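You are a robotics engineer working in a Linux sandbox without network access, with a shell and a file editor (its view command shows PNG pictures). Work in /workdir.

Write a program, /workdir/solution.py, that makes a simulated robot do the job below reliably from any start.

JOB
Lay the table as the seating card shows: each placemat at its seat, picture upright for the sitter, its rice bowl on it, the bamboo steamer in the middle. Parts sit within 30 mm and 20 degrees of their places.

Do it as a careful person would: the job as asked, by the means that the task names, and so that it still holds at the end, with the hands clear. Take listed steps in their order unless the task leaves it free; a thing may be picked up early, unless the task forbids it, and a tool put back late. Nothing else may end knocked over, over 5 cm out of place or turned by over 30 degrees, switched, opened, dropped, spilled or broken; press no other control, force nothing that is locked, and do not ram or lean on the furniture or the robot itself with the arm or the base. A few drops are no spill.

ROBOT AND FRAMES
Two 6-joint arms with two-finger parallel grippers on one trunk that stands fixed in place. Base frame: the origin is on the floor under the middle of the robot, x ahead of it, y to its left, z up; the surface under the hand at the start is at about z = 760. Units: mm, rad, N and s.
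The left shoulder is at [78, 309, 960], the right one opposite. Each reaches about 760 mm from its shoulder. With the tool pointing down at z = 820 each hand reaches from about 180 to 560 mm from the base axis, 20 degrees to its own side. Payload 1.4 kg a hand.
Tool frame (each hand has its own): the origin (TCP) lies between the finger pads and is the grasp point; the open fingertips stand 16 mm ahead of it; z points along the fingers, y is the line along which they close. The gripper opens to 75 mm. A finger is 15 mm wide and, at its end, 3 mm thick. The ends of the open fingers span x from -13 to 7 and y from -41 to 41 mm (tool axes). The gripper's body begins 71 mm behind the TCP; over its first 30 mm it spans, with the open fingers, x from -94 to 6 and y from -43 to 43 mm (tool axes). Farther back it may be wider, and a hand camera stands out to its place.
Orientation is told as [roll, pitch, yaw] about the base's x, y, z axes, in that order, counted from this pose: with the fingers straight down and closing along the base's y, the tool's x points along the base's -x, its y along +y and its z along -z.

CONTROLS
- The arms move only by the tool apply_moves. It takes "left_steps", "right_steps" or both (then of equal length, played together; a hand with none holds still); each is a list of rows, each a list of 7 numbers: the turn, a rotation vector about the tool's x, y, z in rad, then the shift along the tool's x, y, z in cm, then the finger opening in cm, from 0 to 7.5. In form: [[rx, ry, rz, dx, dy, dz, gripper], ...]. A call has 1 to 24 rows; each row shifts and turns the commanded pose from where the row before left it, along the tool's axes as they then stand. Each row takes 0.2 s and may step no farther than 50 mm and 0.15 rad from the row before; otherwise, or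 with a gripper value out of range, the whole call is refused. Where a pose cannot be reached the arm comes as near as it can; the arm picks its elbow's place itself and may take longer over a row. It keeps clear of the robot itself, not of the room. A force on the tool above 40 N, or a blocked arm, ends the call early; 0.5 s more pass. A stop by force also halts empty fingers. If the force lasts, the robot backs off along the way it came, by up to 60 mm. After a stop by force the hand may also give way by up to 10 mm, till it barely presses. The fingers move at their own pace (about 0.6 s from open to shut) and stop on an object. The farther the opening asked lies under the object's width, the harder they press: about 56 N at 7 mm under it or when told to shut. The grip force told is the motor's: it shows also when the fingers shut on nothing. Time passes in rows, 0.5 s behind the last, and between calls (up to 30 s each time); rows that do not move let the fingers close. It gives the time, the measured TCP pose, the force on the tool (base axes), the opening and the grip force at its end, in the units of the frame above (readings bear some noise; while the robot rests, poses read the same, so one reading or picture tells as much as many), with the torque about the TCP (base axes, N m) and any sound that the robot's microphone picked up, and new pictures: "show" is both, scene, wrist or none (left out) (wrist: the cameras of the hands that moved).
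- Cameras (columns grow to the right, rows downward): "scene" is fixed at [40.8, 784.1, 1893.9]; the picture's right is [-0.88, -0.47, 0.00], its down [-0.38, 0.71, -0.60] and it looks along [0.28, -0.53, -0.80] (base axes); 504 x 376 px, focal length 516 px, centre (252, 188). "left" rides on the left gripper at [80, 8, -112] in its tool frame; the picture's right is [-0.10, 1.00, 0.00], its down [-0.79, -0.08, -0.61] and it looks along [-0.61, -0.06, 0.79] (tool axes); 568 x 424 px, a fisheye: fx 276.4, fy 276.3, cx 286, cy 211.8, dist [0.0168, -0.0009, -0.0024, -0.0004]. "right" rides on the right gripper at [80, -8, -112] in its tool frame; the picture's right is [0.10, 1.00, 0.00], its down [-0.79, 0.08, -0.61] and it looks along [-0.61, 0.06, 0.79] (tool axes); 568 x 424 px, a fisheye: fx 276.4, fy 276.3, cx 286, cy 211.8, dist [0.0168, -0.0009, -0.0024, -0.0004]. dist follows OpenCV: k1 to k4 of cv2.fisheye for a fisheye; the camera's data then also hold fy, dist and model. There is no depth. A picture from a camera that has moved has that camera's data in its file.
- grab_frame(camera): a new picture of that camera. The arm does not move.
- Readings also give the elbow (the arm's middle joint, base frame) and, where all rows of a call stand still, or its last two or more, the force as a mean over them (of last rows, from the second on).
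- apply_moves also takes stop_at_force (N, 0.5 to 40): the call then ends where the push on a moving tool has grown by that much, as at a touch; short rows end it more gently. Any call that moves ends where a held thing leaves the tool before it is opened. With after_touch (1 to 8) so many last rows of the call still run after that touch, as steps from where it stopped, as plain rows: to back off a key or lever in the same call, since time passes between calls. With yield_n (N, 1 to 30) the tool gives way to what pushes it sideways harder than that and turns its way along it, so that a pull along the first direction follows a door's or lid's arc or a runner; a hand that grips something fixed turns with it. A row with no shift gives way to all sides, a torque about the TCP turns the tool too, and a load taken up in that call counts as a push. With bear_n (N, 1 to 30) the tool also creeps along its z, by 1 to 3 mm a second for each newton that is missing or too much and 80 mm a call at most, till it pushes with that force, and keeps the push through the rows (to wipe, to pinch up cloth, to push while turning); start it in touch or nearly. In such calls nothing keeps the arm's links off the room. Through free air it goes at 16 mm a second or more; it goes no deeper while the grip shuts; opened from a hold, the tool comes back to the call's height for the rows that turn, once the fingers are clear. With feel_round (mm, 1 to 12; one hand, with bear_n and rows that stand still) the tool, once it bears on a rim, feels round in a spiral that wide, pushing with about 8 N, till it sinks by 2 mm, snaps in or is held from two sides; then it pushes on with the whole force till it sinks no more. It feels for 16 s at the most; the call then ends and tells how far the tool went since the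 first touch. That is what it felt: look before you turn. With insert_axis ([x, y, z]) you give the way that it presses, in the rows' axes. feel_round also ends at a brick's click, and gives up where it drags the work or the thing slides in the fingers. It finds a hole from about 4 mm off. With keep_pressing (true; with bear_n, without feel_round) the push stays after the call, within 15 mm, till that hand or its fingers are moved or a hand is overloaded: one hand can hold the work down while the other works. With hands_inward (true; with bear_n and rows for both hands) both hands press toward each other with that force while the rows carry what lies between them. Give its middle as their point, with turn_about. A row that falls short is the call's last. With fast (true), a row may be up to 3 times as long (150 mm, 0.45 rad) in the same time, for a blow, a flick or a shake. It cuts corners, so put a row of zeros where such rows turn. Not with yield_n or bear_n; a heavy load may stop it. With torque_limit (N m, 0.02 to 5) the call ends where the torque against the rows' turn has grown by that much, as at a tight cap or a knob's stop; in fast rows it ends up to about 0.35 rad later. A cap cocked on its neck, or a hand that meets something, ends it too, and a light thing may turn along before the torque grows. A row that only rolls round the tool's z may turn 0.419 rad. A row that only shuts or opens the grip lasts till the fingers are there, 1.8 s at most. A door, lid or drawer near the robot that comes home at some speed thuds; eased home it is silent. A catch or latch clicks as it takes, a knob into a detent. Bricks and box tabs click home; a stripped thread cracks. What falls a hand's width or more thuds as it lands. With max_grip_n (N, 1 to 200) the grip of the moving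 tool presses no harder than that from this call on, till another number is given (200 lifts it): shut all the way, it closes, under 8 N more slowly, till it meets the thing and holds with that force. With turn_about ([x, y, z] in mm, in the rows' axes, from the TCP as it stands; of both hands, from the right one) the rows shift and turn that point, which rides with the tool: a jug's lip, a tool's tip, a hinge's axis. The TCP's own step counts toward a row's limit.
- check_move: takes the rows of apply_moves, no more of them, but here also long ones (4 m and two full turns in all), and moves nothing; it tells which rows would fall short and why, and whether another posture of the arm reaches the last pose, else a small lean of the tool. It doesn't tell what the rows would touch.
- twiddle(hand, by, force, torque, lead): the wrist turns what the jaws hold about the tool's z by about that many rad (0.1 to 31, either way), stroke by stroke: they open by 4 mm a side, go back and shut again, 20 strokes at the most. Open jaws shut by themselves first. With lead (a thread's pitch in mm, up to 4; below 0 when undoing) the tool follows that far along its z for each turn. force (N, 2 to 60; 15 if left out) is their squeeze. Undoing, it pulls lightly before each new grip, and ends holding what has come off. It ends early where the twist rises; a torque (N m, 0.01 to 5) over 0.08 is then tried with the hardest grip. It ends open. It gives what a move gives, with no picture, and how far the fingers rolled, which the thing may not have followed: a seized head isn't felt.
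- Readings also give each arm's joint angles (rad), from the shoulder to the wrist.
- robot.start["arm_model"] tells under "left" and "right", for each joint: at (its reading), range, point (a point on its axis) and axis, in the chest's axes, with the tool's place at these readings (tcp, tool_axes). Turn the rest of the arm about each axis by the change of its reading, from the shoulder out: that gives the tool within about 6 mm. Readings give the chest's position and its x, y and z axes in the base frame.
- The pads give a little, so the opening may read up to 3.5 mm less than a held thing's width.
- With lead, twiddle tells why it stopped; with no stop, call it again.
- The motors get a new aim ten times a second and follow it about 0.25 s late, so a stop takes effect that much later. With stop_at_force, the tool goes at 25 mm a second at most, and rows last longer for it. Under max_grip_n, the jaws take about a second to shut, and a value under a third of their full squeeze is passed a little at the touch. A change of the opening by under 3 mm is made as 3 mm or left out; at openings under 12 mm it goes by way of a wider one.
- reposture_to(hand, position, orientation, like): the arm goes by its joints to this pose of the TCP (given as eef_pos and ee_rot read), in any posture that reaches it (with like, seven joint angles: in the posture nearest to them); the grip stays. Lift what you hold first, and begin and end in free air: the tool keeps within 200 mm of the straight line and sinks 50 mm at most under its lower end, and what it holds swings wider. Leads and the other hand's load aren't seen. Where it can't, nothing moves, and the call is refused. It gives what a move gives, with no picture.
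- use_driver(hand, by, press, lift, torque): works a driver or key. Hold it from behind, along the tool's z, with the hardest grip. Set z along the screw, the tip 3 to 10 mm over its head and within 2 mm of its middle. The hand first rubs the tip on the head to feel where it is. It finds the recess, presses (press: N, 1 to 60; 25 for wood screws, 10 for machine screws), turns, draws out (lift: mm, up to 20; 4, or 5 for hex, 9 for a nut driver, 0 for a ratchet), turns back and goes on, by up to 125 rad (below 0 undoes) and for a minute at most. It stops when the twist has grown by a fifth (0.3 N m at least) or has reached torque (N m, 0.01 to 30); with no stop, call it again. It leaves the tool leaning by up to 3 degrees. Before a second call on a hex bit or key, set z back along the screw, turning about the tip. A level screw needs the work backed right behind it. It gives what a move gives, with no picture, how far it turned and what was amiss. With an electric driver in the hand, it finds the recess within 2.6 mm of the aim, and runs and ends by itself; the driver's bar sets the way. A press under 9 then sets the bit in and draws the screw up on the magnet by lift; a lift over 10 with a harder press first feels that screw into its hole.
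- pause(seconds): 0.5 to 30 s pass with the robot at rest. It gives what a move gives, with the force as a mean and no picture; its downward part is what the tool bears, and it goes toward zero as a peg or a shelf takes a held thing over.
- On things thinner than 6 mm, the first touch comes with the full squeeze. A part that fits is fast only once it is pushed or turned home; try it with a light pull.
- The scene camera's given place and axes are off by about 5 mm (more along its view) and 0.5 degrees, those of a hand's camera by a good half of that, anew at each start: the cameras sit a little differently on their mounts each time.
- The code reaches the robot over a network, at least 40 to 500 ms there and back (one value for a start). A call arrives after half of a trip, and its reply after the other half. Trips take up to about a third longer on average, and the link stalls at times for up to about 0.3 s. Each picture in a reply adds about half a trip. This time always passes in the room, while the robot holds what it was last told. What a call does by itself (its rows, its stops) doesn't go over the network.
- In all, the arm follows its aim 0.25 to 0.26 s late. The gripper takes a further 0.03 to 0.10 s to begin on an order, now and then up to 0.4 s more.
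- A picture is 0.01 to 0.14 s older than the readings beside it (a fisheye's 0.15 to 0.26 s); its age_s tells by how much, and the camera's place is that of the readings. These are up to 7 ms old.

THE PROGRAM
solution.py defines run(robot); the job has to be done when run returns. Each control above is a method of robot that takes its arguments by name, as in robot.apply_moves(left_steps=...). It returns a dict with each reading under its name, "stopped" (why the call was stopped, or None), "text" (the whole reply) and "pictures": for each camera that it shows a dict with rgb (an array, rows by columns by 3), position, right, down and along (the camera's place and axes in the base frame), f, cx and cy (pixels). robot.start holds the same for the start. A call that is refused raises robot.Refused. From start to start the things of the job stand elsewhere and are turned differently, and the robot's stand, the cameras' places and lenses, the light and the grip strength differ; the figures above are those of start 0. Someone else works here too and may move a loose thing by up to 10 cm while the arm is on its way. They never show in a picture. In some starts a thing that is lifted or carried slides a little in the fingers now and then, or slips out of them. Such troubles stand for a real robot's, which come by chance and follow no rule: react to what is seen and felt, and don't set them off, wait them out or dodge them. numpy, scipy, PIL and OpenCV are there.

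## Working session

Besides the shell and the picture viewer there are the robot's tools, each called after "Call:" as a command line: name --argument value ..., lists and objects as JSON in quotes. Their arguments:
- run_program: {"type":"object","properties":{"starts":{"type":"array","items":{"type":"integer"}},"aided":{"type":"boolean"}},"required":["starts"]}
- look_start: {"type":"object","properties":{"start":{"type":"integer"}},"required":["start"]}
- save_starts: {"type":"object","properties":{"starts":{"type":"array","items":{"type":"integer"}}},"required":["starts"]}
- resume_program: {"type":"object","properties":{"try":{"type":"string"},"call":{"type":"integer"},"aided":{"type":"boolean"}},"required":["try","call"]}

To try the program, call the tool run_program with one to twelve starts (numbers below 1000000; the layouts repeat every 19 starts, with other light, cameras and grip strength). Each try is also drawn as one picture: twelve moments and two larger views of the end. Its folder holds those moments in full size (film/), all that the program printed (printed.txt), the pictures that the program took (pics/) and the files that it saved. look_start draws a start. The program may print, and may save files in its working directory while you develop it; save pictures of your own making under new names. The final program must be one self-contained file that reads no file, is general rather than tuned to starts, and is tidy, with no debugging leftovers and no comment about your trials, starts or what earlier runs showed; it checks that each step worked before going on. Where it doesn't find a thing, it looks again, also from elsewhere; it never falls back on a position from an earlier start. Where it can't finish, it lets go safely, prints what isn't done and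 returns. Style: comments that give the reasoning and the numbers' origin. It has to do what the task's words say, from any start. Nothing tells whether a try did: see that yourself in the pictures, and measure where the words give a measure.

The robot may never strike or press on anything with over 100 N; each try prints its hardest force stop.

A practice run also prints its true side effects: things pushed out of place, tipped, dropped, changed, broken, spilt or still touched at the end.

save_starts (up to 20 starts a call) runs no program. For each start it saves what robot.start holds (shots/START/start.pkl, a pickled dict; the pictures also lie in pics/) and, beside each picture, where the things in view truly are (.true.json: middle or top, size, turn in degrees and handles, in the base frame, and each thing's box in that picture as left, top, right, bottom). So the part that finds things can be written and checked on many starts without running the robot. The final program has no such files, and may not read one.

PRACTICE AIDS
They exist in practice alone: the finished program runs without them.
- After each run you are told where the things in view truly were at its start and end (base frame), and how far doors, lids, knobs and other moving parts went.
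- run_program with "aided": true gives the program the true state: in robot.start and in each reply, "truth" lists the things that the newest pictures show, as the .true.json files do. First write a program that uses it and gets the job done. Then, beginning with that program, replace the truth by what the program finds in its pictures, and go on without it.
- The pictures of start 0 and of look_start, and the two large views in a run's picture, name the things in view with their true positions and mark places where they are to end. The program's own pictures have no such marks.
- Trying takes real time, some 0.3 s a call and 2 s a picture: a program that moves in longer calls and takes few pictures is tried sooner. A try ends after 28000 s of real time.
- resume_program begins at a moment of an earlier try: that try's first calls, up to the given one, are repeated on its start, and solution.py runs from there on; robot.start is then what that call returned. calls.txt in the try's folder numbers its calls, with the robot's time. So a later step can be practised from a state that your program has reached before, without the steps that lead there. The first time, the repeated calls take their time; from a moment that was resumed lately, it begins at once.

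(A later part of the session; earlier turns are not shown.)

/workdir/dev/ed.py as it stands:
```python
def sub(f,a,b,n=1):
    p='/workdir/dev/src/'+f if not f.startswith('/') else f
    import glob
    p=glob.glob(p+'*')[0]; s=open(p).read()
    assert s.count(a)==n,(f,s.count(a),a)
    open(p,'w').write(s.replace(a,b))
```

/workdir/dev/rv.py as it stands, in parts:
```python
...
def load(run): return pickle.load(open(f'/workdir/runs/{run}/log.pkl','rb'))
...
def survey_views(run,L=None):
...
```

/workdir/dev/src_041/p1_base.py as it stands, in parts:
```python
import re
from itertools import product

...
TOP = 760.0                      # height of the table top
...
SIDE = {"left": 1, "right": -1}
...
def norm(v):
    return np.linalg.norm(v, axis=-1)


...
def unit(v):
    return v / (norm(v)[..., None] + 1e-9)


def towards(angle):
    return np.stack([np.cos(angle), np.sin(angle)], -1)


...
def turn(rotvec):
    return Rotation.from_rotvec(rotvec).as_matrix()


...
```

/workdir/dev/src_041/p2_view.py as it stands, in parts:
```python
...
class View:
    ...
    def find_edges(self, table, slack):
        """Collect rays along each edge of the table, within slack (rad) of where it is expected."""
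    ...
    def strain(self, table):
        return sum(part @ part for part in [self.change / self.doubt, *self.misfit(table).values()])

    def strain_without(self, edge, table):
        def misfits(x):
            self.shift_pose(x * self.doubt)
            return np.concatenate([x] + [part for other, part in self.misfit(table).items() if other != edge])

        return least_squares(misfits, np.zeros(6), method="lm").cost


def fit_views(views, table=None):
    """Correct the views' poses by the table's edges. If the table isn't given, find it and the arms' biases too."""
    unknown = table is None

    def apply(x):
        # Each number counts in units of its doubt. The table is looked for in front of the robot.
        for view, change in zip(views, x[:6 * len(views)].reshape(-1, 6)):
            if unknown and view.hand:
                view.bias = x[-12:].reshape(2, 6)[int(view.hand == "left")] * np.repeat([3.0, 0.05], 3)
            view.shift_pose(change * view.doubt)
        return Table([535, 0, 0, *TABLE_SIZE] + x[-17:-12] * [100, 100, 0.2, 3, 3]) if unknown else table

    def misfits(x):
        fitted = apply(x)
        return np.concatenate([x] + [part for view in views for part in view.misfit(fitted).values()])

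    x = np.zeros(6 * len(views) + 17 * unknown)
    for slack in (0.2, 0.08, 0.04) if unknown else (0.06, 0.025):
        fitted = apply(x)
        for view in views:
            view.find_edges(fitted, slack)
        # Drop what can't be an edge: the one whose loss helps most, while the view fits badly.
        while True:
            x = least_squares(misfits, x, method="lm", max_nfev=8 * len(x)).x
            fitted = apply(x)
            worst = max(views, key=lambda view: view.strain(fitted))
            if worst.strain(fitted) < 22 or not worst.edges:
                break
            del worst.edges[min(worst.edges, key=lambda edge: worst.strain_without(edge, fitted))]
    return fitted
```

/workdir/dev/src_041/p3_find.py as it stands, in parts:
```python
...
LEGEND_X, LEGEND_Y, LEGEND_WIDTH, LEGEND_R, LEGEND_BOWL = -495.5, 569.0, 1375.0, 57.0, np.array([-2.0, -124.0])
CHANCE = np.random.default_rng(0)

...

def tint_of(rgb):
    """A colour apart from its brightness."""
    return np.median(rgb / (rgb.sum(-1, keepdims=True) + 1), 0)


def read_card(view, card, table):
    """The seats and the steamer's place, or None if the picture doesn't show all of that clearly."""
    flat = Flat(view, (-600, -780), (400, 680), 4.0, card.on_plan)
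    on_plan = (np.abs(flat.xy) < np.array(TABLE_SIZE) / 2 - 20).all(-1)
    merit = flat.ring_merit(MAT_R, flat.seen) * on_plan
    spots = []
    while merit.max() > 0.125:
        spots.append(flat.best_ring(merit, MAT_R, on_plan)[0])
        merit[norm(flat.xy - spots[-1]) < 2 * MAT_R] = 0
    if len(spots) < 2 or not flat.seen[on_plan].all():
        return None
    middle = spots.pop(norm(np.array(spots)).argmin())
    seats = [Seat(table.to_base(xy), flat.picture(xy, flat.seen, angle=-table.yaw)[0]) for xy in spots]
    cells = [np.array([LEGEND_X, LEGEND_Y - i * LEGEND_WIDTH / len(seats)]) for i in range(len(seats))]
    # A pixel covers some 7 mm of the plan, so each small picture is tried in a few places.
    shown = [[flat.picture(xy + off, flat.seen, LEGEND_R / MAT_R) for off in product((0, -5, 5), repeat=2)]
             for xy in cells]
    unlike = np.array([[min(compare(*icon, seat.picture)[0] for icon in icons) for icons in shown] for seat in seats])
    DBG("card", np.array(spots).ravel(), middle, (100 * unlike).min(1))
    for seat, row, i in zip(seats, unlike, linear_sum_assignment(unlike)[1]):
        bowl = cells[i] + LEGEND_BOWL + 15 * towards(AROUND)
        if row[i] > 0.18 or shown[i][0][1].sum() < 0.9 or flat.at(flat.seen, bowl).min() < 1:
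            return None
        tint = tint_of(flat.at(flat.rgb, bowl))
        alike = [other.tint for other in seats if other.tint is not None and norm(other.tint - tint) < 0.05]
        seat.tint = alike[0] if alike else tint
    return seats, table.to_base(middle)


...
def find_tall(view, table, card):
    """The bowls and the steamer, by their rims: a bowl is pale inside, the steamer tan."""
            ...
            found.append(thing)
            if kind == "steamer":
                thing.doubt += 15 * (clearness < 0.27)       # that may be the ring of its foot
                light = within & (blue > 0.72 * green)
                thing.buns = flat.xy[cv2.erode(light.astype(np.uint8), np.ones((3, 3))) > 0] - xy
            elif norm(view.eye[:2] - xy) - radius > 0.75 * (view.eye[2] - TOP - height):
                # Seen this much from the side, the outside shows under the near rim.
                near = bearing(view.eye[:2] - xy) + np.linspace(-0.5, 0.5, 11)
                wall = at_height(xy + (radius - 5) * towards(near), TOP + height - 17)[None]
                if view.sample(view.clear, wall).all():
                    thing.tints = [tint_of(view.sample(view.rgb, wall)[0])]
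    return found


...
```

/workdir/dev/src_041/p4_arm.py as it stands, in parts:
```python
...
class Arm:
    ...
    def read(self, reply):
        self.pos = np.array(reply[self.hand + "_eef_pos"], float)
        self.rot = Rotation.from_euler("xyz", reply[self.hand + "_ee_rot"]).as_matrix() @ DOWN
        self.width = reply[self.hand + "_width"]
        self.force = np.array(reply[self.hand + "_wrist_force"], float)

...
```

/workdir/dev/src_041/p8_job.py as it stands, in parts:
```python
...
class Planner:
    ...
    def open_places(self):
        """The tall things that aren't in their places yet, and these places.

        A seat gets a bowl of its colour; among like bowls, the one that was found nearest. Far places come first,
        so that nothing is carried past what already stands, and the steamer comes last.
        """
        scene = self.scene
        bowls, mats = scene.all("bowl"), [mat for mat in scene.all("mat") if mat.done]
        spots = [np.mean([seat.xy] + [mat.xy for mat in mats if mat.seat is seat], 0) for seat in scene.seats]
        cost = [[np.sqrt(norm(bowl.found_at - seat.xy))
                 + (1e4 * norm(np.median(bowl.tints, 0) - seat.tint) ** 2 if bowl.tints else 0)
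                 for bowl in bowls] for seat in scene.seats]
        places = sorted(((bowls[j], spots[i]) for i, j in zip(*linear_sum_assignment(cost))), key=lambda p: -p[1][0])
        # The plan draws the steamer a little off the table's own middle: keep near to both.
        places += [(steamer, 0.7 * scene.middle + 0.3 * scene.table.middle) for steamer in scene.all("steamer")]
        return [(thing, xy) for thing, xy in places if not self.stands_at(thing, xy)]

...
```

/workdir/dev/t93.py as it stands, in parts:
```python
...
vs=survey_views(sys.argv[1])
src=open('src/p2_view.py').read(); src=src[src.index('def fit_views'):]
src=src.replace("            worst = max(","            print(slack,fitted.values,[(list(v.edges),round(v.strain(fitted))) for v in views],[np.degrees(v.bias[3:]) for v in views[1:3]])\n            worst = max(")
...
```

```bash
cd /workdir/dev; export OMP_NUM_THREADS=1 OPENBLAS_NUM_THREADS=1; cat > e_58.py <<'E'
from ed import sub
sub('p3','''def tint_of(rgb):
    """A colour apart from its brightness."""
    return np.median(rgb / (rgb.sum(-1, keepdims=True) + 1), 0)
''','''def tint_of(rgb):
    """Where a colour lies between blue (-0.1), white (0) and green (0.13).

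    A bowl's outside is lit mostly by the red table. So the measure is square to both white and the wood's colour.
    """
    return np.median(rgb @ unit(np.cross(np.ones(3), WOOD)) / (rgb.sum(-1) + 1))
''')
sub('p3','CHANCE = ','WOOD = (0.62, 0.25, 0.13)        # its shares of red, green and blue\nCHANCE = ')
sub('p3','norm(other.tint - tint) < 0.05]','abs(other.tint - tint) < 0.04]')
sub('p3','(radius - 5) * towards(near), TOP + height - 17)','(radius - 3) * towards(near), TOP + height - 11)')
sub('p8','(1e4 * norm(np.median(bowl.tints, 0) - seat.tint) ** 2 if','(1e5 * (np.median(bowl.tints) - seat.tint) ** 2 if')
sub('p1','from itertools import product','from itertools import combinations, product')
s=open('src/p2_view.py').read()
a=s.index('\n    def strain_without'); b=s.index('\n\ndef fit_views')
s=s[:a]+'''

def false_edges(misfits, x):
    """Which found edges can't be the table's, such as the card's foot: the set whose loss helps the fit most.

    Each lost edge must save a misfit of four times its error. Two false ones can back each other, so all
    sets are tried, on the fit made linear: x counts in units of its doubt, and each edge has two misfits.
    """
    off = misfits(x)[len(x):]
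    slopes = np.transpose([misfits(x + step)[len(x):] - off for step in 0.01 * np.eye(len(x))]) / 0.01
    weights = np.linalg.inv(np.eye(len(off)) + slopes @ slopes.T)
    pulls = weights @ (off - slopes @ x)

    def saving(edges):
        rows = [2 * edge + end for edge in edges for end in (0, 1)]
        return pulls[rows] @ np.linalg.solve(weights[np.ix_(rows, rows)], pulls[rows]) - 16 * len(edges)

    return max((edges for count in range(5) for edges in combinations(range(len(off) // 2), count)), key=saving)
'''+s[b:]
a=s.index("        # Drop what can't be an edge")
s=s[:a]+'''        found = [(view, edge) for view in views for edge in view.edges]
        for view, edge in (found[i] for i in false_edges(misfits, x)):
            del view.edges[edge]
        x = least_squares(misfits, x, method="lm", max_nfev=8 * len(x)).x
    return apply(x)


'''
s=s.replace('''        fitted = apply(x)
        for view in views:
            view.find_edges(fitted, slack)''','''        fitted = apply(x)
        for view in views:
            view.find_edges(fitted, slack)''')
open('src/p2_view.py','w').write(s)
E
python3 e_58.py; tail -52 src/p2_view.py | head -8
cat > t95.py <<'E'
from rv import *
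import time
old={}; exec(open('src/p1_base.py').read()+open('src_041/p2_view.py').read(),old)
old['posture_of']=posture_of; old['about']=about
CL=np.array([(568,-12),(520,-15),(520,42),(522,-66)])
def tallerr(vs,T,L):
    tr=[np.array(t['centre'][:2]) for e in L[:4] for t in e['truth'] or [] if 'bowl' in t['name']]
    E={'left':[],'right':[]}
    for v in vs[1:7]:
        for t in find_tall(v,T,None):
            if t.kind=='bowl' and t.doubt<12: E[v.hand].append(min(norm(t.xy-q) for q in tr))
    return ' '.join('%2.0f'%np.median(e) if e else '--' for e in E.values())
for run in sys.argv[1:]:
    L=load(run); out=[]
    for f in (old['fit_views'],fit_views):
        vs=survey_views(run,L)[:7]
        if f is not fit_views:
            for v in vs: v.strain_without=old['View'].strain_without.__get__(v)
        t0=time.time(); T=f(vs); dt=time.time()-t0
        n=[sum(len(v.edges) for v in vs if v.hand==h) for h in (None,'left','right')]
        out.append(f"{(T.middle-CL[norm(CL-T.middle).argmin()]).round().astype(int)} {np.degrees(T.yaw):.1f} n{n} s{max(v.strain(T) for v in vs):.0f} e {tallerr(vs,T,L)} {dt:.0f}s")
    print(run[4:],' || '.join(out),flush=True)
E
python3 t95.py 041_start73 041_start74
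```

```text
        return {edge: rays @ self.axes @ normals[edge] * self.focal[0] * 3 for edge, rays in self.edges.items()}

    def strain(self, table):
        return sum(part @ part for part in [self.change / self.doubt, *self.misfit(table).values()])


def false_edges(misfits, x):
    """Which found edges can't be the table's, such as the card's foot: the set whose loss helps the fit most.
start73 [ 7 -4] 3.2 n[3, 6, 2] s6 e  9 58 2s || [-5 -1] 3.4 n[3, 6, 8] s6 e  6  5 1s
start74 [-3  0] 3.7 n[3, 8, 8] s5 e  5  2 1s || [-4  0] 3.7 n[3, 8, 8] s5 e  5  2 1s
```

```bash
cd /workdir/dev; export OMP_NUM_THREADS=1 OPENBLAS_NUM_THREADS=1; R=$(cd ../runs; ls -d 041_* 038_* 037_* 034_* 033_* | grep -v -E "041_start73|041_start74|041_start57|041_start62"); A=$(echo "$R" | awk 'NR%2'); B=$(echo "$R" | awk 'NR%2==0'); time (python3 t95.py $A > /tmp/a.txt 2>&1 & python3 t95.py $B > /tmp/b.txt 2>&1; wait); cat /tmp/a.txt /tmp/b.txt | cut -c1-150
```

```text
start16 [-3  1] 3.1 n[1, 6, 8] s14 e  6  5 2s || [-3  1] 3.1 n[1, 6, 8] s14 e  6  5 1s
start24 [-9 -8] 3.2 n[3, 6, 6] s9 e  4  3 2s || [-9 -8] 3.2 n[3, 6, 6] s9 e  4  3 1s
start21 [-3 -3] 3.2 n[4, 8, 7] s7 e  6  5 1s || [-3 -3] 3.2 n[4, 8, 7] s7 e  6  5 1s
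start25 [-2 -4] 1.8 n[3, 8, 8] s18 e  6 12 1s || [-2  1] 2.6 n[3, 8, 8] s15 e  4  8 1s
start28 [ 0 -5] 3.3 n[2, 7, 7] s7 e  1  3 1s || [ 0 -5] 3.3 n[2, 7, 7] s7 e  1  3 1s
start30 [-5  4] 3.5 n[2, 7, 8] s9 e  6  4 1s || [-5  4] 3.5 n[2, 7, 8] s9 e  6  4 1s
start33 [-5  5] 2.9 n[3, 7, 8] s9 e  5  7 2s || [-5  5] 2.9 n[3, 7, 8] s9 e  5  7 1s
start36 [0 5] 3.1 n[2, 7, 8] s6 e  3  3 1s || [0 5] 3.1 n[2, 7, 8] s6 e  3  3 1s
start38 [-4  0] 3.4 n[2, 8, 8] s6 e  5  4 1s || [-4  0] 3.4 n[2, 8, 8] s6 e  5  4 1s
start40 [  0 -10] 3.1 n[3, 8, 8] s4 e 10  4 1s || [  0 -10] 3.1 n[3, 8, 8] s4 e 10  4 1s
start42 [ 3 -7] 3.2 n[2, 8, 8] s4 e  5  5 1s || [ 3 -7] 3.2 n[2, 8, 8] s4 e  5  5 1s
start45 [-4 -6] 2.9 n[2, 7, 7] s4 e  1  5 1s || [-4 -6] 2.9 n[2, 7, 7] s4 e  1  5 1s
start49 [-2  0] 3.5 n[3, 8, 8] s3 e  2  4 1s || [-2  0] 3.5 n[3, 8, 8] s3 e  2  4 1s
start51 [-3  4] 3.7 n[2, 7, 7] s2 e  3  2 1s || [-3  4] 3.7 n[2, 7, 7] s2 e  3  2 1s
start45 [-5 -6] 2.9 n[2, 7, 7] s4 e  1  5 1s || [-5 -6] 2.9 n[2, 7, 7] s4 e  1  5 1s
start58 [-2 -2] 3.3 n[3, 8, 8] s11 e  5  6 1s || [-2 -2] 3.3 n[3, 8, 8] s11 e  5  6 1s
start60 [-6  2] 3.3 n[2, 6, 7] s11 e  1  4 2s || [-6  2] 3.3 n[2, 6, 7] s11 e  1  4 1s
start62 [-2 -7] 3.1 n[4, 7, 7] s11 e  2  1 1s || [-2 -7] 3.1 n[4, 7, 7] s11 e  2  1 1s
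start65 [ 2 -5] 3.5 n[2, 7, 7] s9 e  3  2 1s || [ 2 -5] 3.5 n[2, 7, 7] s9 e  3  2 1s
start67 [-3  0] 3.3 n[3, 7, 8] s4 e  3  3 2s || [-3  0] 3.3 n[3, 7, 8] s4 e  3  3 1s
start69 [-4  3] 3.4 n[4, 7, 8] s6 e  5  4 1s || [-4  3] 3.4 n[4, 7, 8] s6 e  5  4 1s
start71 [-5  3] 3.1 n[4, 7, 8] s6 e  6  5 1s || [-5  3] 3.1 n[4, 7, 8] s6 e  6  5 1s
start75 [-2 -8] 3.0 n[3, 8, 7] s6 e  3  5 1s || [-2 -8] 3.0 n[3, 8, 7] s6 e  3  5 1s
start77 [-4 -2] 3.3 n[3, 6, 8] s6 e  4  7 1s || [-4 -2] 3.3 n[3, 6, 8] s6 e  4  7 1s
start20 [-1 -4] 3.3 n[3, 8, 8] s3 e  4  4 1s || [-1 -4] 3.3 n[3, 8, 8] s3 e  4  4 1s
start7 [ -4 -10] 3.1 n[2, 7, 7] s4 e  5  5 1s || [ -4 -10] 3.1 n[2, 7, 7] s4 e  5  5 1s
start23 [-1 -6] 3.1 n[4, 8, 5] s4 e  5  6 1s || [-1 -6] 3.1 n[4, 8, 5] s4 e  5  6 1s
start27 [-4 -2] 3.7 n[2, 7, 7] s9 e  5  6 2s || [-4 -2] 3.7 n[2, 7, 7] s9 e  5  6 1s
start29 [-8  1] 2.9 n[2, 7, 7] s4 e  4  7 1s || [-8  1] 2.9 n[2, 7, 7] s4 e  4  7 1s
start32 [-6  1] 3.0 n[3, 7, 8] s5 e  2  4 1s || [-6  1] 3.0 n[3, 7, 8] s5 e  2  4 1s
start34 [-2 -2] 3.3 n[3, 7, 8] s7 e  3  3 1s || [-2 -2] 3.3 n[3, 7, 8] s7 e  3  3 1s
start37 [-6 -6] 3.4 n[3, 8, 6] s7 e  4 -- 1s || [-6 -6] 3.4 n[3, 8, 6] s7 e  4 -- 1s
start39 [ 5 -2] 3.5 n[4, 8, 5] s10 e  5  5 1s || [ 5 -2] 3.5 n[4, 8, 5] s10 e  5  5 1s
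start41 [0 3] 3.2 n[2, 7, 8] s13 e  4  6 2s || [0 3] 3.2 n[2, 7, 8] s13 e  4  6 1s
start43 [-2 -9] 3.1 n[2, 7, 7] s5 e  3  3 2s || [-2 -9] 3.1 n[2, 7, 7] s5 e  3  3 1s
start46 [ 2 -5] 3.5 n[3, 7, 7] s9 e  1  3 1s || [ 2 -5] 3.5 n[3, 7, 7] s9 e  1  3 1s
start50 [-4  5] 3.6 n[3, 7, 8] s5 e  2  6 1s || [-4  5] 3.6 n[3, 7, 8] s5 e  2  6 1s
start56 [-5 -4] 3.3 n[4, 8, 7] s8 e  4  8 1s || [-5 -4] 3.3 n[4, 8, 7] s8 e  4  8 1s
start57 [-1 -2] 3.4 n[4, 8, 7] s9 e  3  3 1s || [-1 -2] 3.4 n[4, 8, 7] s9 e  3  3 1s
start59 [ 0 -7] 3.3 n[2, 6, 5] s4 e  7  9 1s || [ 0 -7] 3.3 n[2, 6, 5] s4 e  7  9 1s
start61 [0 0] 3.1 n[2, 7, 8] s6 e  4  2 1s || [0 0] 3.1 n[2, 7, 8] s6 e  4  2 1s
start63 [-1  1] 3.4 n[4, 7, 7] s8 e  4  7 1s || [-1  1] 3.4 n[4, 7, 7] s8 e  4  7 1s
start66 [-3 -4] 3.3 n[2, 7, 6] s1 e  4  3 1s || [-3 -4] 3.3 n[2, 7, 6] s1 e  4  3 1s
start68 [-4  5] 3.3 n[3, 7, 8] s3 e  6  5 2s || [-4  5] 3.3 n[3, 7, 8] s3 e  6  5 1s
start70 [-1  0] 3.1 n[3, 7, 8] s5 e  5  3 1s || [-1  0] 3.1 n[3, 7, 8] s5 e  5  3 1s
start72 [-5  1] 3.3 n[4, 7, 8] s9 e  5  4 2s || [-5  1] 3.3 n[4, 7, 8] s9 e  5  4 1s
start76 [-2  5] 3.3 n[3, 6, 7] s2 e  3  5 1s || [-2  5] 3.3 n[3, 6, 7] s2 e  3  5 1s
start80 [2 0] 3.6 n[4, 8, 6] s6 e  2  4 1s || [2 0] 3.6 n[4, 8, 6] s6 e  2  4 1s
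real	3m41.113s
user	6m56.741s
sys	0m16.427s
```

```bash
cd /workdir/dev; export OMP_NUM_THREADS=1 OPENBLAS_NUM_THREADS=1; cat > t96.py <<'E'
from rv import *
CL=np.array([(568,-12),(520,-15),(520,42),(522,-66)]); rng=np.random.default_rng(len(sys.argv))
for run in sys.argv[1:]:
    L=load(run); vs=survey_views(run,L)[:7]; T0=fit_views(vs); ref=[v.axes.copy() for v in vs]; base=[v.told for v in vs]; out=[]
    b0={v.hand:v.bias.copy() for v in vs[1:3]}
    for k in range(4):
        new={h:rng.normal(0,.045,3) for h in SIDE}
        for v,t in zip(vs[1:],base[1:]):
            R=turn((b0[v.hand][3:]-new[v.hand])@v.frame); v.told=(v.pivot+R@(t[0]-v.pivot),t[1]@R.T)
        T=fit_views(vs); n=[sum(len(v.edges) for v in vs if v.hand==h) for h in SIDE]
        e=max(np.degrees(Rotation.from_matrix(v.axes.T@r).magnitude()) for v,r in zip(vs,ref))
        if e>1.2 or norm(T.middle-T0.middle)>8 or min(n)<5: out.append(f"n{n} s{max(v.strain(T) for v in vs):.0f} e{e:.1f} d{norm(T.middle-T0.middle):.0f} b{np.degrees(max(map(norm,new.values()))):.0f}")
    print(run[4:],*out,sep=' | ',flush=True)
E
R=$(cd ../runs; ls -d 041_* 038_* 037_*  | grep -v -E "041_start57|041_start62"); A=$(echo "$R" | awk 'NR%2'); B=$(echo "$R" | awk 'NR%2==0'); time (python3 t96.py $A > /tmp/a.txt 2>&1 & python3 t96.py $B > /tmp/b.txt 2>&1; wait); cat /tmp/a.txt /tmp/b.txt | grep '|' | cut -c1-150; cat /tmp/a.txt /tmp/b.txt | wc -l; python3 - <<'E'
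import glob,re,numpy as np
B=[]
for f in glob.glob('/workdir/runs/0[34]*/dbg.txt'):
    for l in open(f):
        if l.startswith('MAP') and 'bias' in l:
            B+= [np.array(x.split(),float) for x in re.findall(r'\[([^\]]*)\]',l.split('bias')[1])]
B=np.array(B); print(len(B),B.std(0).round(1),B.mean(0).round(1),np.percentile(np.linalg.norm(B[:,3:],axis=1),[50,90,99]))
E
```

```text
34
104 [1.5 1.1 1.4 1.5 2.3 2.1] [ 0.5  0.2 -0.2  0.5 -0.1  0.3] [3.08113883 4.69041576 5.47722558]
real	1m25.350s
user	2m47.039s
sys	0m0.275s
```

```bash
cd /workdir/dev; export OMP_NUM_THREADS=1 OPENBLAS_NUM_THREADS=1; python3 - <<'E'
from ed import sub
sub('p7','''            if len({edge for view in views for edge in view.edges}) >= 3 and sum(bool(v.edges) for v in views) >= 5:
''','''            # A hand sees 7 or 8 edges in its first three views; with fewer than 5 its camera's error isn't sure.
            counts = [sum(len(view.edges) for view in views if view.hand == hand) for hand in SIDE]
            if min(counts) >= 5 and max(view.strain(table) for view in views) < 35:
''')
E
python3 final.py 041 038 037; grep -E "^(STEP|SEARCH)" ../runs/041_start75/dbg.txt | sed 's/press.*rho/rho/; s/ tilt.*//' | cut -c1-130
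```

```text
start38  cat  5/  3 b 1/ 6 | rab  6/  5 b 5/ 1 | dog  6/ -4 b 8/ 4 | pin  4/  3 b10/10 | bro  4/  6 b10/11 | st 13/20 | worst 13 mm 6 deg card 0/0
start39  cat  2/  1 b 9/ 8 | rab  6/ -4 b 9/11 | dog 14/ -3 b16/ 3 | pin 14/  3 b 8/14 | bro  9/ -3 b 6/ 4 | st 13/18 | worst 16 mm 4 deg card 42/-11
start40  cat 15/ -2 b25/14 | rab  8/  1 b11/ 8 | dog 12/ -1 b 9/ 5 | pin  9/ -3 b17/ 9 | bro 13/ -5 b17/ 5 | st 18/17 | worst 25 mm 5 deg card 30/1
start41  cat 18/  3 b18/ 1 | rab 10/  8 b14/ 4 | dog  7/ -7 b 5/ 9 | pin  5/  5 b 9/11 | bro 13/  5 b 9/16 | st 18/26 | worst 18 mm 8 deg card 22/6
start42  cat  8/  5 b18/10 | rab  4/  0 b 8/10 | dog  2/ -4 b10/12 | pin 17/  0 b10/17 | bro  9/  1 b19/11 | st  9/26 | worst 19 mm 5 deg card 42/-11
start43  cat  9/ -3 b12/ 2 | rab  5/  3 b 9/ 4 | dog 13/ 11 b10/11 | pin 11/  5 b17/14 | bro 17/ -3 b21/11 | st 19/ 9 | worst 21 mm 11 deg card 26/-1
start45  cat 192/ 60 b203/328 | rab 408/ 20 b170/239 | dog 417/ 45 b251/418 | pin 240/ -5 b151/238 | bro 346/102 b384/310 | st 352/353 | worst 418 mm 102 deg card 0/0
start46  cat 11/ -3 b15/ 5 | rab  3/ -2 b 8/ 7 | dog  9/ -2 b 3/ 6 | pin  5/ -4 b 3/ 7 | bro 13/  8 b 7/14 | st 15/26 | worst 15 mm 8 deg card 18/6
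start49  cat 15/  6 b15/13 | rab 13/ -9 b17/ 5 | dog  2/ -5 b 6/ 7 | pin 12/ -2 b 4/ 9 | bro 13/  5 b15/ 2 | st 10/17 | worst 17 mm 9 deg card 0/0
start50  cat  6/  0 b 2/ 4 | rab  8/ -3 b 3/ 6 | dog  5/  7 b 3/ 6 | pin 20/ -2 b17/11 | bro  6/  1 b 9/ 5 | st 16/12 | worst 20 mm 7 deg card 30/3
start51  cat  4/  1 b13/17 | rab 13/  4 b14/ 1 | dog  4/-11 b 5/ 6 | pin  8/  8 b13/ 4 | bro  5/ -2 b 7/ 5 | st 13/26 | worst 17 mm 11 deg card 1/0
start56  cat  3/  8 b 5/ 4 | rab  3/  1 b10/10 | dog  6/ -1 b 3/ 9 | pin  7/ -7 b14/ 6 | bro 12/  3 b11/10 | st 14/19 | worst 14 mm 8 deg card 5/2
start45  cat 11/  3 b11/11 | rab  6/ -2 b 8/ 2 | dog  3/  2 b17/15 | pin 13/  5 b 2/13 | bro  1/  4 b12/10 | st  7/22 | worst 17 mm 5 deg card 31/3
start57  cat 200/ 63 b215/222 | rab 416/ 23 b174/478 | dog 408/ 48 b212/489 | pin 248/ -2 b141/238 | bro 338/105 b 9/338 | st 427/440 | worst 489 mm 105 deg card 0/0
start58  cat  9/  2 b12/11 | rab  4/  9 b 4/ 4 | dog  6/  2 b 7/10 | pin 14/  4 b10/ 5 | bro  3/  3 b 9/ 8 | st 11/18 | worst 14 mm 9 deg card 41/-10
start59  cat 15/  4 b15/10 | rab  6/ -2 b 2/ 5 | dog  5/  2 b 4/ 4 | pin 10/  3 b10/ 4 | bro  5/ -1 b 6/ 5 | st 17/15 | worst 17 mm 4 deg card 22/0
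start60  cat 12/ -5 b12/ 2 | rab  7/ -4 b11/ 4 | dog  6/ -8 b11/ 9 | pin  5/ -2 b 9/ 4 | bro 11/ -2 b16/ 5 | st  2/27 | worst 16 mm 8 deg card 22/6
start61  cat  2/ -8 b10/11 | rab  7/ -5 b11/ 6 | dog  4/ -4 b 5/ 9 | pin 18/  2 b12/ 9 | bro  3/ -2 b 6/ 3 | st 11/16 | worst 18 mm 8 deg card 42/-11
start62  cat 62/ -1 b137/159 | rab 177/-31 b130/289 | dog 71/  4 b195/153 | pin 234/-82 b234/134 | bro 64/  0 b409/390 | st 334/353 | worst 409 mm 82 deg card 23/-2
start63  cat  4/ -4 b13/ 9 | rab  3/  3 b 6/ 7 | dog  9/ -1 b 7/14 | pin 13/  3 b11/ 2 | bro  7/-10 b 4/11 | st  9/18 | worst 14 mm 10 deg card 13/2
start65  cat 11/ -2 b 3/ 9 | rab 12/  7 b16/ 7 | dog  2/  0 b 4/ 2 | pin  9/ -6 b 8/12 | bro 16/  5 b12/10 | st  7/22 | worst 16 mm 7 deg card 18/6
start66  cat  4/  9 b 1/ 4 | rab  6/  1 b 7/ 4 | dog  9/ -7 b 9/ 6 | pin 17/ -3 b13/ 5 | bro  7/ -2 b 6/ 3 | st  5/23 | worst 17 mm 9 deg card 7/3
start67  cat 12/  4 b 9/ 5 | rab  4/ 10 b 5/ 4 | dog  9/  1 b 5/10 | pin  3/  3 b 6/ 9 | bro  4/ -5 b 7/ 6 | st  4/27 | worst 12 mm 10 deg card 1/0
start68  cat 20/  3 b21/ 4 | rab 10/ 10 b 6/ 6 | dog  5/  0 b 2/ 5 | pin 10/ -4 b13/ 4 | bro  9/ -9 b 5/ 9 | st 10/30 | worst 21 mm 10 deg card 0/0
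start57  cat  7/  7 b 8/ 2 | rab 10/  3 b14/ 8 | dog  6/ -7 b 4/ 4 | pin 10/  1 b14/ 8 | bro  7/ -1 b 4/ 3 | st  6/22 | worst 14 mm 7 deg card 0/0
start62  cat 16/  7 b 7/ 9 | rab 12/  6 b15/ 5 | dog 12/-10 b14/ 2 | pin  9/ 10 b17/10 | bro 24/ -1 b15/14 | st 17/19 | worst 24 mm 10 deg card 22/-2
start69  cat  2/ -8 b 9/10 | rab  9/  6 b 1/ 9 | dog  7/ -7 b 8/ 1 | pin 20/  0 b14/ 7 | bro  5/ -4 b10/15 | st  6/21 | worst 20 mm 8 deg card 33/3
start70  cat 11/ -7 b 9/10 | rab  5/  4 b 3/ 3 | dog  1/  1 b 6/ 6 | pin 11/  7 b 2/12 | bro  7/ -4 b12/10 | st  5/28 | worst 12 mm 7 deg card 0/0
start71  cat 16/  1 b20/ 5 | rab  3/ -6 b 7/ 4 | dog 10/ -1 b15/ 6 | pin  5/  0 b13/ 8 | bro  5/ -5 b 9/ 8 | st  6/23 | worst 20 mm 6 deg card 30/6
start72  cat  5/  1 b11/ 9 | rab  3/  1 b10/ 8 | dog  5/ -6 b 9/10 | pin  5/  4 b10/12 | bro 16/ -4 b18/ 9 | st  3/24 | worst 18 mm 6 deg card 22/-2
start73  cat 212/ 69 b63/177 | rab 54/  2 b59/ 5 | dog 357/ 20 b85/435 | pin 214/-21 b60/262 | bro 578/133 b321/304 | st 378/377 | worst 578 mm 133 deg card 33/-3
start74  cat  3/-10 b 4/ 6 | rab  7/  3 b14/ 7 | dog  7/  1 b10/ 4 | pin 19/ -6 b 8/12 | bro  6/  1 b12/10 | st  6/21 | worst 19 mm 10 deg card 17/2
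start75  cat 10/  2 b 5/ 6 | rab  8/ -8 b18/11 | dog  3/  2 b 8/ 5 | pin  6/ -2 b16/11 | bro 16/  6 b12/ 7 | st  7/23 | worst 18 mm 8 deg card 3/1
start76  cat 10/ -6 b16/ 8 | rab  2/  0 b 6/ 8 | dog  1/  0 b 2/ 1 | pin 10/  3 b 8/ 5 | bro  4/ -1 b 5/ 9 | st 10/21 | worst 16 mm 6 deg card 0/0
start77  cat  2/  1 b 2/ 2 | rab  6/  8 b 8/ 6 | dog  6/  4 b 5/ 7 | pin 18/ 10 b16/ 2 | bro  8/  0 b 5/11 | st  9/18 | worst 18 mm 10 deg card 38/-10
start80  cat  4/  3 b 5/ 9 | rab  2/ -2 b 3/ 4 | dog  4/ -8 b 8/ 4 | pin 17/  4 b12/ 6 | bro  4/  1 b 4/ 7 | st 13/14 | worst 17 mm 8 deg card 42/-12
STEP 0 c12 t19 park a bowl l bowl[484 381] to [338. 574.]  
STEP 1 c32 t66 park a bowl r bowl[ 314 -412] to [ 245. -131.]  
STEP 2 c49 t103 park a steamer r steamer[ 515 -305] to [ 320. -428.]  
STEP 3 c65 t134 ease the card off a seat r card to (array([778., -19.]), np.float64(10.310094944279362))  
STEP 4 c79 t164 peel a mat off l brown[455  97]a-87/3 to [459. 346.]  rho 68 move [ 62. 283.]
STEP 5 c99 t204 peel a mat off r dog[474  24]a-30/1 to [568. -89.]  rho 76 move [  55. -171.]
STEP 6 c120 t244 drag a mat aside l rabbit[544 184]a-3 to [569. 176.] turn -1 rho 52 move [27. -7.]
STEP 7 c135 t271 skim a mat off l rabbit[572 180]a-3 to [569. 156.]  
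STEP 8 c158 t312 peel a mat off r dog[575 -96]a21/1 to [ 576. -131.]  rho 68 move [ 11. -38.]
STEP 9 c171 t333 drag a mat to its seat r dog[ 585 -129]a18 to [ 532. -462.] turn 20 rho 52 move [ -38. -351.]
STEP 10 c193 t376 park a bowl l bowl[257 245] to [262. 310.]  
STEP 11 c214 t414 turn a mat r dog[ 559 -498]a54 to [ 507. -358.] turn 54 rho 75 move [-101.  194.]
STEP 12 c231 t444 park a bowl l bowl[257 313] to [238. 189.]  
STEP 13 c249 t479 park a bowl l bowl[230 195] to [261. 330.]  
STEP 14 c265 t512 park a bowl l bowl[257 334] to [238. 189.]  
STEP 15 c285 t554 park a bowl l bowl[281 454] to [223. 488.]  
STEP 16 c303 t585 park a bowl l bowl[238 192] to [260. 350.]  
STEP 17 c319 t614 park a bowl l bowl[257 353] to [238. 189.]  
STEP 18 c337 t650 park a bowl l bowl[232 194] to [260. 350.]  
STEP 19 c356 t684 park a bowl l bowl[258 352] to [238. 189.]  
STEP 20 c373 t716 park a bowl l bowl[243 195] to [260. 350.]  
STEP 21 c389 t746 park a bowl l bowl[259 352] to [238. 189.]  
STEP 22 c407 t780 park a bowl l bowl[236 196] to [260. 350.]  
STEP 23 c423 t810 park a bowl l bowl[260 350] to [238. 189.]  
STEP 24 c439 t840 park a bowl l bowl[236 197] to [260. 350.]  
STEP 25 c455 t869 park a bowl l bowl[257 351] to [238. 189.]  
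STEP 26 c473 t904 park a bowl l bowl[238 194] to [260. 350.]  
STEP 27 c489 t934 park a bowl l bowl[259 350] to [238. 189.]  
STEP 28 c505 t964 park a bowl l bowl[238 197] to [260. 350.]  
STEP 29 c521 t994 park a bowl l bowl[259 352] to [238. 189.]  
STEP 30 c539 t1030 park a bowl l bowl[238 195] to [260. 350.]  
STEP 31 c555 t1059 park a bowl l bowl[255 350] to [238. 189.]  
STEP 32 c571 t1089 park a bowl l bowl[228 201] to [260. 350.]  
STEP 33 c587 t1119 park a bowl l bowl[255 352] to [238. 189.]  
STEP 34 c605 t1154 park a bowl l bowl[234 199] to [260. 350.]  
STEP 35 c624 t1189 park a bowl l bowl[247 348] to [238. 189.]  
STEP 36 c641 t1221 park a bowl l bowl[240 193] to [260. 350.]  
STEP 37 c657 t1251 park a bowl l bowl[252 347] to [238. 189.]  
STEP 38 c675 t1286 park a bowl l bowl[237 194] to [260. 350.]  
STEP 39 c691 t1316 park a bowl l bowl[257 350] to [238. 189.]  
STEP 40 c707 t1346 park a bowl l bowl[239 195] to [260. 350.]  
STEP 41 c723 t1375 park a bowl l bowl[257 351] to [238. 189.]  
STEP 42 c741 t1409 peel a mat off l rabbit[564 127]a-0/2 to [558.  17.]  rho 73 move [ -64. -124.]
STEP 43 c759 t1448 drag a mat to its seat r dog[ 496 -363]a6 to [ 532. -462.] turn 4 rho 35 move [  36. -104.]
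STEP 44 c774 t1473 peel a mat off r rabbit[521  16]a9/2 to [ 578. -117.]  rho 68 move [  37. -156.]
STEP 45 c788 t1497 drag a mat to its seat l pink[580 141]a39 to [647. 315.] turn 38 rho 75 move [116. 169.]
STEP 46 c806 t1530 turn a mat l pink[657 309]a12 to [650. 360.] turn 10 rho 75 move [-19.  58.]
STEP 47 c819 t1552 drag a mat to its seat l pink[649 359]a3 to [647. 315.] turn 1 rho 35 move [ -2. -47.]
STEP 48 c835 t1582 drag a mat to its seat r cat[420 -20]a-30 to [278.  20.] turn -28 rho 64 move [-172.   25.]
STEP 49 c852 t1613 drag a mat aside l brown[449 334]a-21 to [352. 315.] turn -19 rho 75 move [-116.  -39.]
STEP 50 c866 t1636 drag a mat aside l brown[346 312]a-9 to [300. 342.] turn -7 rho 64 move [-54.  28.]
STEP 51 c881 t1664 drag a mat to its seat l rabbit[ 580 -114]a33 to [476. 335.] turn 11 rho 35 move [-115.  458.]
STEP 52 c903 t1700 drag a mat to its seat l rabbit[473 340]a12 to [481. 527.] turn 10 rho 64 move [ 19. 195.]
STEP 53 c921 t1729 drag a mat to its seat l brown[303 339]a-3 to [536. -37.] turn -1 rho 35 move [ 240. -385.]
STEP 54 c941 t1764 drag a mat to its seat r brown[539 -34]a-3 to [ 662. -240.] turn -1 rho 35 move [ 126. -210.]
STEP 55 c960 t1800 drag a mat to its seat r brown[ 658 -245]a-6 to [ 663. -242.] turn -1 rho 75 move [6. 3.]
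STEP 56 c975 t1823 set a bowl in its place r bowl[ 249 -141] to [ 668. -240.]  
STEP 57 c995 t1864 set a bowl in its place l bowl[341 568] to [650. 315.]  
STEP 58 c1014 t1902 set a bowl in its place r bowl[ 307 -254] to [ 531. -462.]  
STEP 59 c1033 t1936 set a bowl in its place l bowl[221 489] to [483. 526.]  
STEP 60 c1051 t1969 set a bowl in its place l bowl[241 193] to [280.  18.]  
STEP 61 c1070 t2003 set a steamer in its place r steamer[ 309 -427] to [499.  31.]  
```

```bash
cd /workdir/dev; cat brief.py | head -20; awk '/^STEP 4 /,/^STEP 18 /' ../runs/041_start75/dbg.txt | grep -E "^STEP|look#|skim|HIND|SEARCH" | sed 's/ tilt.*//' | cut -c1-250; echo; awk '/^STEP 40 /,/^STEP 45 /' ../runs/041_start75/dbg.txt | grep -E "^STEP|look#|skim|HIND|SEARCH" | cut -c1-250; head -8 ../runs/041_start75/dbg.txt | grep MAP
```

```text
import sys,re
f=sys.argv[1]; a=int(sys.argv[2]) if len(sys.argv)>2 else 0; b=int(sys.argv[3]) if len(sys.argv)>3 else 999
t=open(f+'/dbg.txt').read()
t=re.sub(r'np\.float\d+\(([^)]*)\)',r'\1',t); t=t.replace('array','')
t=re.sub(r'(\d)\.(?=[ \],])',r'\1',t); t=re.sub(r'(\d+\.\d\d)\d+',r'\1',t); t=re.sub(r'\[ +','[',t); t=re.sub(r' +',' ',t); t=t.replace(' ]',']')
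if len(sys.argv)<5: t=re.sub(r' ERR pink b[^ ]* [^ ]* map (None|mat\[[^]]*\]\S*) da0(?=\n)','',t)
B=t.split('STEP ')
if a==0: print(B[0])
for i,blk in enumerate(B[1:]):
    if not a<=i<b: continue
    L=blk.split('\n'); h=L[0]
    for x,y in (('drag a mat to its seat','drag'),('peel a mat off','peel'),('set a bowl in its place','set'),('set a steamer in its place','set'),('drag a mat aside','aside'),('ease the card off a seat','card'),('turn a mat','TURN'),('park a bowl','park'),('park a steamer','park')): h=h.replace(x,y)
    h=re.sub(r' rolls.*','',h); h=re.sub(r'press \[.*?\] ','',h); h=re.sub(r' move \[.*?\]','',h)
    out=[]
    for l in L[1:]:
        l=l.strip()
        if l.startswith('look'): out.append(l[4:])
        elif l.startswith('skim: '): out.append(l[6:])
        elif l.startswith('h '): out.append(l[2:])
        elif l.startswith('hover'): out.append('h'+l[l.rfind('] ')+1:])
STEP 4 c79 t164 peel a mat off l brown[455  97]a-87/3 to [459. 346.]  press [-48.  48.] rho 68 move [ 62. 283.]
  look#16 l brown[451 336]a-18d[ -8 -10] dog[473  27]a-30/1d[5 3] ERR pink b[555. 185.]z762t0 map mat[450  18] da0
  look#17 r ERR pink b[555. 185.]z762t0 map mat[451  16] da0
STEP 5 c99 t204 peel a mat off r dog[474  24]a-30/1 to [568. -89.]  press [ 74. -20.] rho 76 move [  55. -171.]
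  look#19 r dog[573 -98]a21/1d[ 5 -9] cat[452  13]a-42d[ 1 -2] ERR pink b[555. 185.]z762t0 map None da0
  look#20 r ERR pink b[555. 185.]z762t0 map None da0
  look#21 l ERR pink b[555. 185.]z762t0 map None da0
STEP 6 c120 t244 drag a mat aside l rabbit[544 184]a-3 to [569. 176.] turn -1 press [-37.  37.] rho 52 move [27. -7.]
  look#23 l rabbit[578 178]a-3d[9 2] ERR pink b[582. 179.]z762t0 map None da0
  look#24 l ERR pink b[582. 179.]z762t0 map None da0
STEP 7 c135 t271 skim a mat off l rabbit[572 180]a-3 to [569. 156.]  
  skim: thick 7.2
  look#26 l +pink[583 173] rabbit[570 124]a-0/2d[  1 -32]
  look#27 r
STEP 8 c158 t312 peel a mat off r dog[575 -96]a21/1 to [ 576. -131.]  press [-18. -66.] rho 68 move [ 11. -38.]
  look#29 r dog[ 585 -129]a18d[10  1]
STEP 9 c171 t333 drag a mat to its seat r dog[ 585 -129]a18 to [ 532. -462.] turn 20 press [-37. -37.] rho 52 move [ -38. -351.]
  look#31 r -dog[ 532 -462] +mat[ 558 -498]
  look#32 l
  look#33 l
STEP 10 c193 t376 park a bowl l bowl[257 245] to [262. 310.]  
  look#35 l
  look#36 r dog[ 558 -498]a54d[0 0]
  look#37 r
STEP 11 c214 t414 turn a mat r dog[ 559 -498]a54 to [ 507. -358.] turn 54 press [72. 19.] rho 75 move [-101.  194.]
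  look#39 r dog[ 497 -362]d[-10  -4]
  look#40 l
STEP 12 c231 t444 park a bowl l bowl[257 313] to [238. 189.]  
  look#42 l bowl[230 195]d[-8  6]
  look#43 l
STEP 13 c249 t479 park a bowl l bowl[230 195] to [261. 330.]  
  look#45 l
STEP 14 c265 t512 park a bowl l bowl[257 334] to [238. 189.]  
  look#47 l
  look#48 l
  look#49 l
STEP 15 c285 t554 park a bowl l bowl[281 454] to [223. 488.]  
  look#51 l
  look#52 l
STEP 16 c303 t585 park a bowl l bowl[238 192] to [260. 350.]  
  look#54 l
STEP 17 c319 t614 park a bowl l bowl[257 353] to [238. 189.]  
  look#56 l bowl[232 194]d[-6  5]
  look#57 l
STEP 18 c337 t650 park a bowl l bowl[232 194] to [260. 350.]  

STEP 40 c707 t1346 park a bowl l bowl[239 195] to [260. 350.]  
  look#110 l
STEP 41 c723 t1375 park a bowl l bowl[257 351] to [238. 189.]  
  look#112 l
  look#113 l
STEP 42 c741 t1409 peel a mat off l rabbit[564 127]a-0/2 to [558.  17.]  press [ 36. -63.] rho 73 move [ -64. -124.] tilt 0.50 rolls [-1. -1.]
  look#115 l cat[420 -13]a-30d[-28 -32] rabbit[522  23]a12/2d[-36   6] pink[581 147]a39d[  5 -30] dog[ 497 -359]a6d[5 5]
  look#116 l
  look#117 r
STEP 43 c759 t1448 drag a mat to its seat r dog[ 496 -363]a6 to [ 532. -462.] turn 4 press [-34.   9.] rho 35 move [  36. -104.] tilt 0.20 rolls [ 0. -0.]
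  look#119 r
  look#120 r cat[417 -18]a-30d[-0 -8] rabbit[521  16]a9/2d[  3 -10]
STEP 44 c774 t1473 peel a mat off r rabbit[521  16]a9/2 to [ 578. -117.]  press [ 48. -48.] rho 68 move [  37. -156.] tilt 0.45 rolls [1. 0.]
  look#122 r rabbit[ 581 -117]a33d[ 3 -1] ERR cat pl[422. -15.]z762t0 map cat[418 -19]a-24 da-5
STEP 45 c788 t1497 drag a mat to its seat l pink[580 141]a39 to [647. 315.] turn 38 press [-38. -65.] rho 75 move [116. 169.] tilt 0.45 rolls [ 0. -1.]
MAP bowl[255 245] bowl[280 453] bowl[484 381] brown[464  99]a-87/3 dog[477  23]/1 mat[453  14] bowl[ 307 -252] bowl[ 312 -412] rabbit[548 182]a-6 steamer[ 516 -304] bias [2. 0. 2. 0. 1. 5.] [ 1. -0. -0.  2.  1. -1.]
```

```bash
cd /workdir/dev; cat t80.py | head -20; python3 t80.py 041_start75 31 36 39 112
```

```text
import pickle,sys,cv2,numpy as np
run=sys.argv[1]; ids=[int(a) for a in sys.argv[2:]]
L=pickle.load(open(f'../runs/{run}/log.pkl','rb'))
ims=[]
for i in ids:
    im=cv2.imdecode(L[i]['pic']['rgb'],1)[::-1,::-1,::-1].copy()
    cv2.putText(im,f"#{i}",(5,25),0,0.8,(0,255,255),2); ims.append(im)
    print(i,[(x['name'][:5],np.round(x['centre']).astype(int).tolist(),round(x['tilt'],1)) for x in L[i]['truth'] if 'mat' in x['name']])
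while len(ims)%3: ims.append(0*ims[0])
cv2.imwrite('/tmp/v.png',np.vstack([np.hstack(ims[i:i+3]) for i in range(0,len(ims),3)]))
31 [('cat p', [453, 17, 762], 0), ('rabbi', [569, 125, 766], 0), ('pink ', [582, 176, 762], 0), ('brown', [449, 336, 762], 0), ('dog p', [562, -494, 762], 0)]
36 [('cat p', [453, 17, 762], 0), ('rabbi', [569, 125, 766], 0), ('pink ', [582, 176, 762], 0), ('brown', [449, 336, 762], 0), ('dog p', [562, -494, 762], 0)]
39 [('cat p', [453, 17, 762], 0), ('rabbi', [569, 125, 766], 0), ('pink ', [582, 176, 762], 0), ('brown', [449, 336, 762], 0), ('dog p', [500, -359, 762], 0)]
112 [('cat p', [453, 17, 762], 0), ('rabbi', [569, 125, 766], 0), ('pink ', [582, 176, 762], 0), ('brown', [449, 336, 762], 0), ('dog p', [500, -359, 762], 0)]
```

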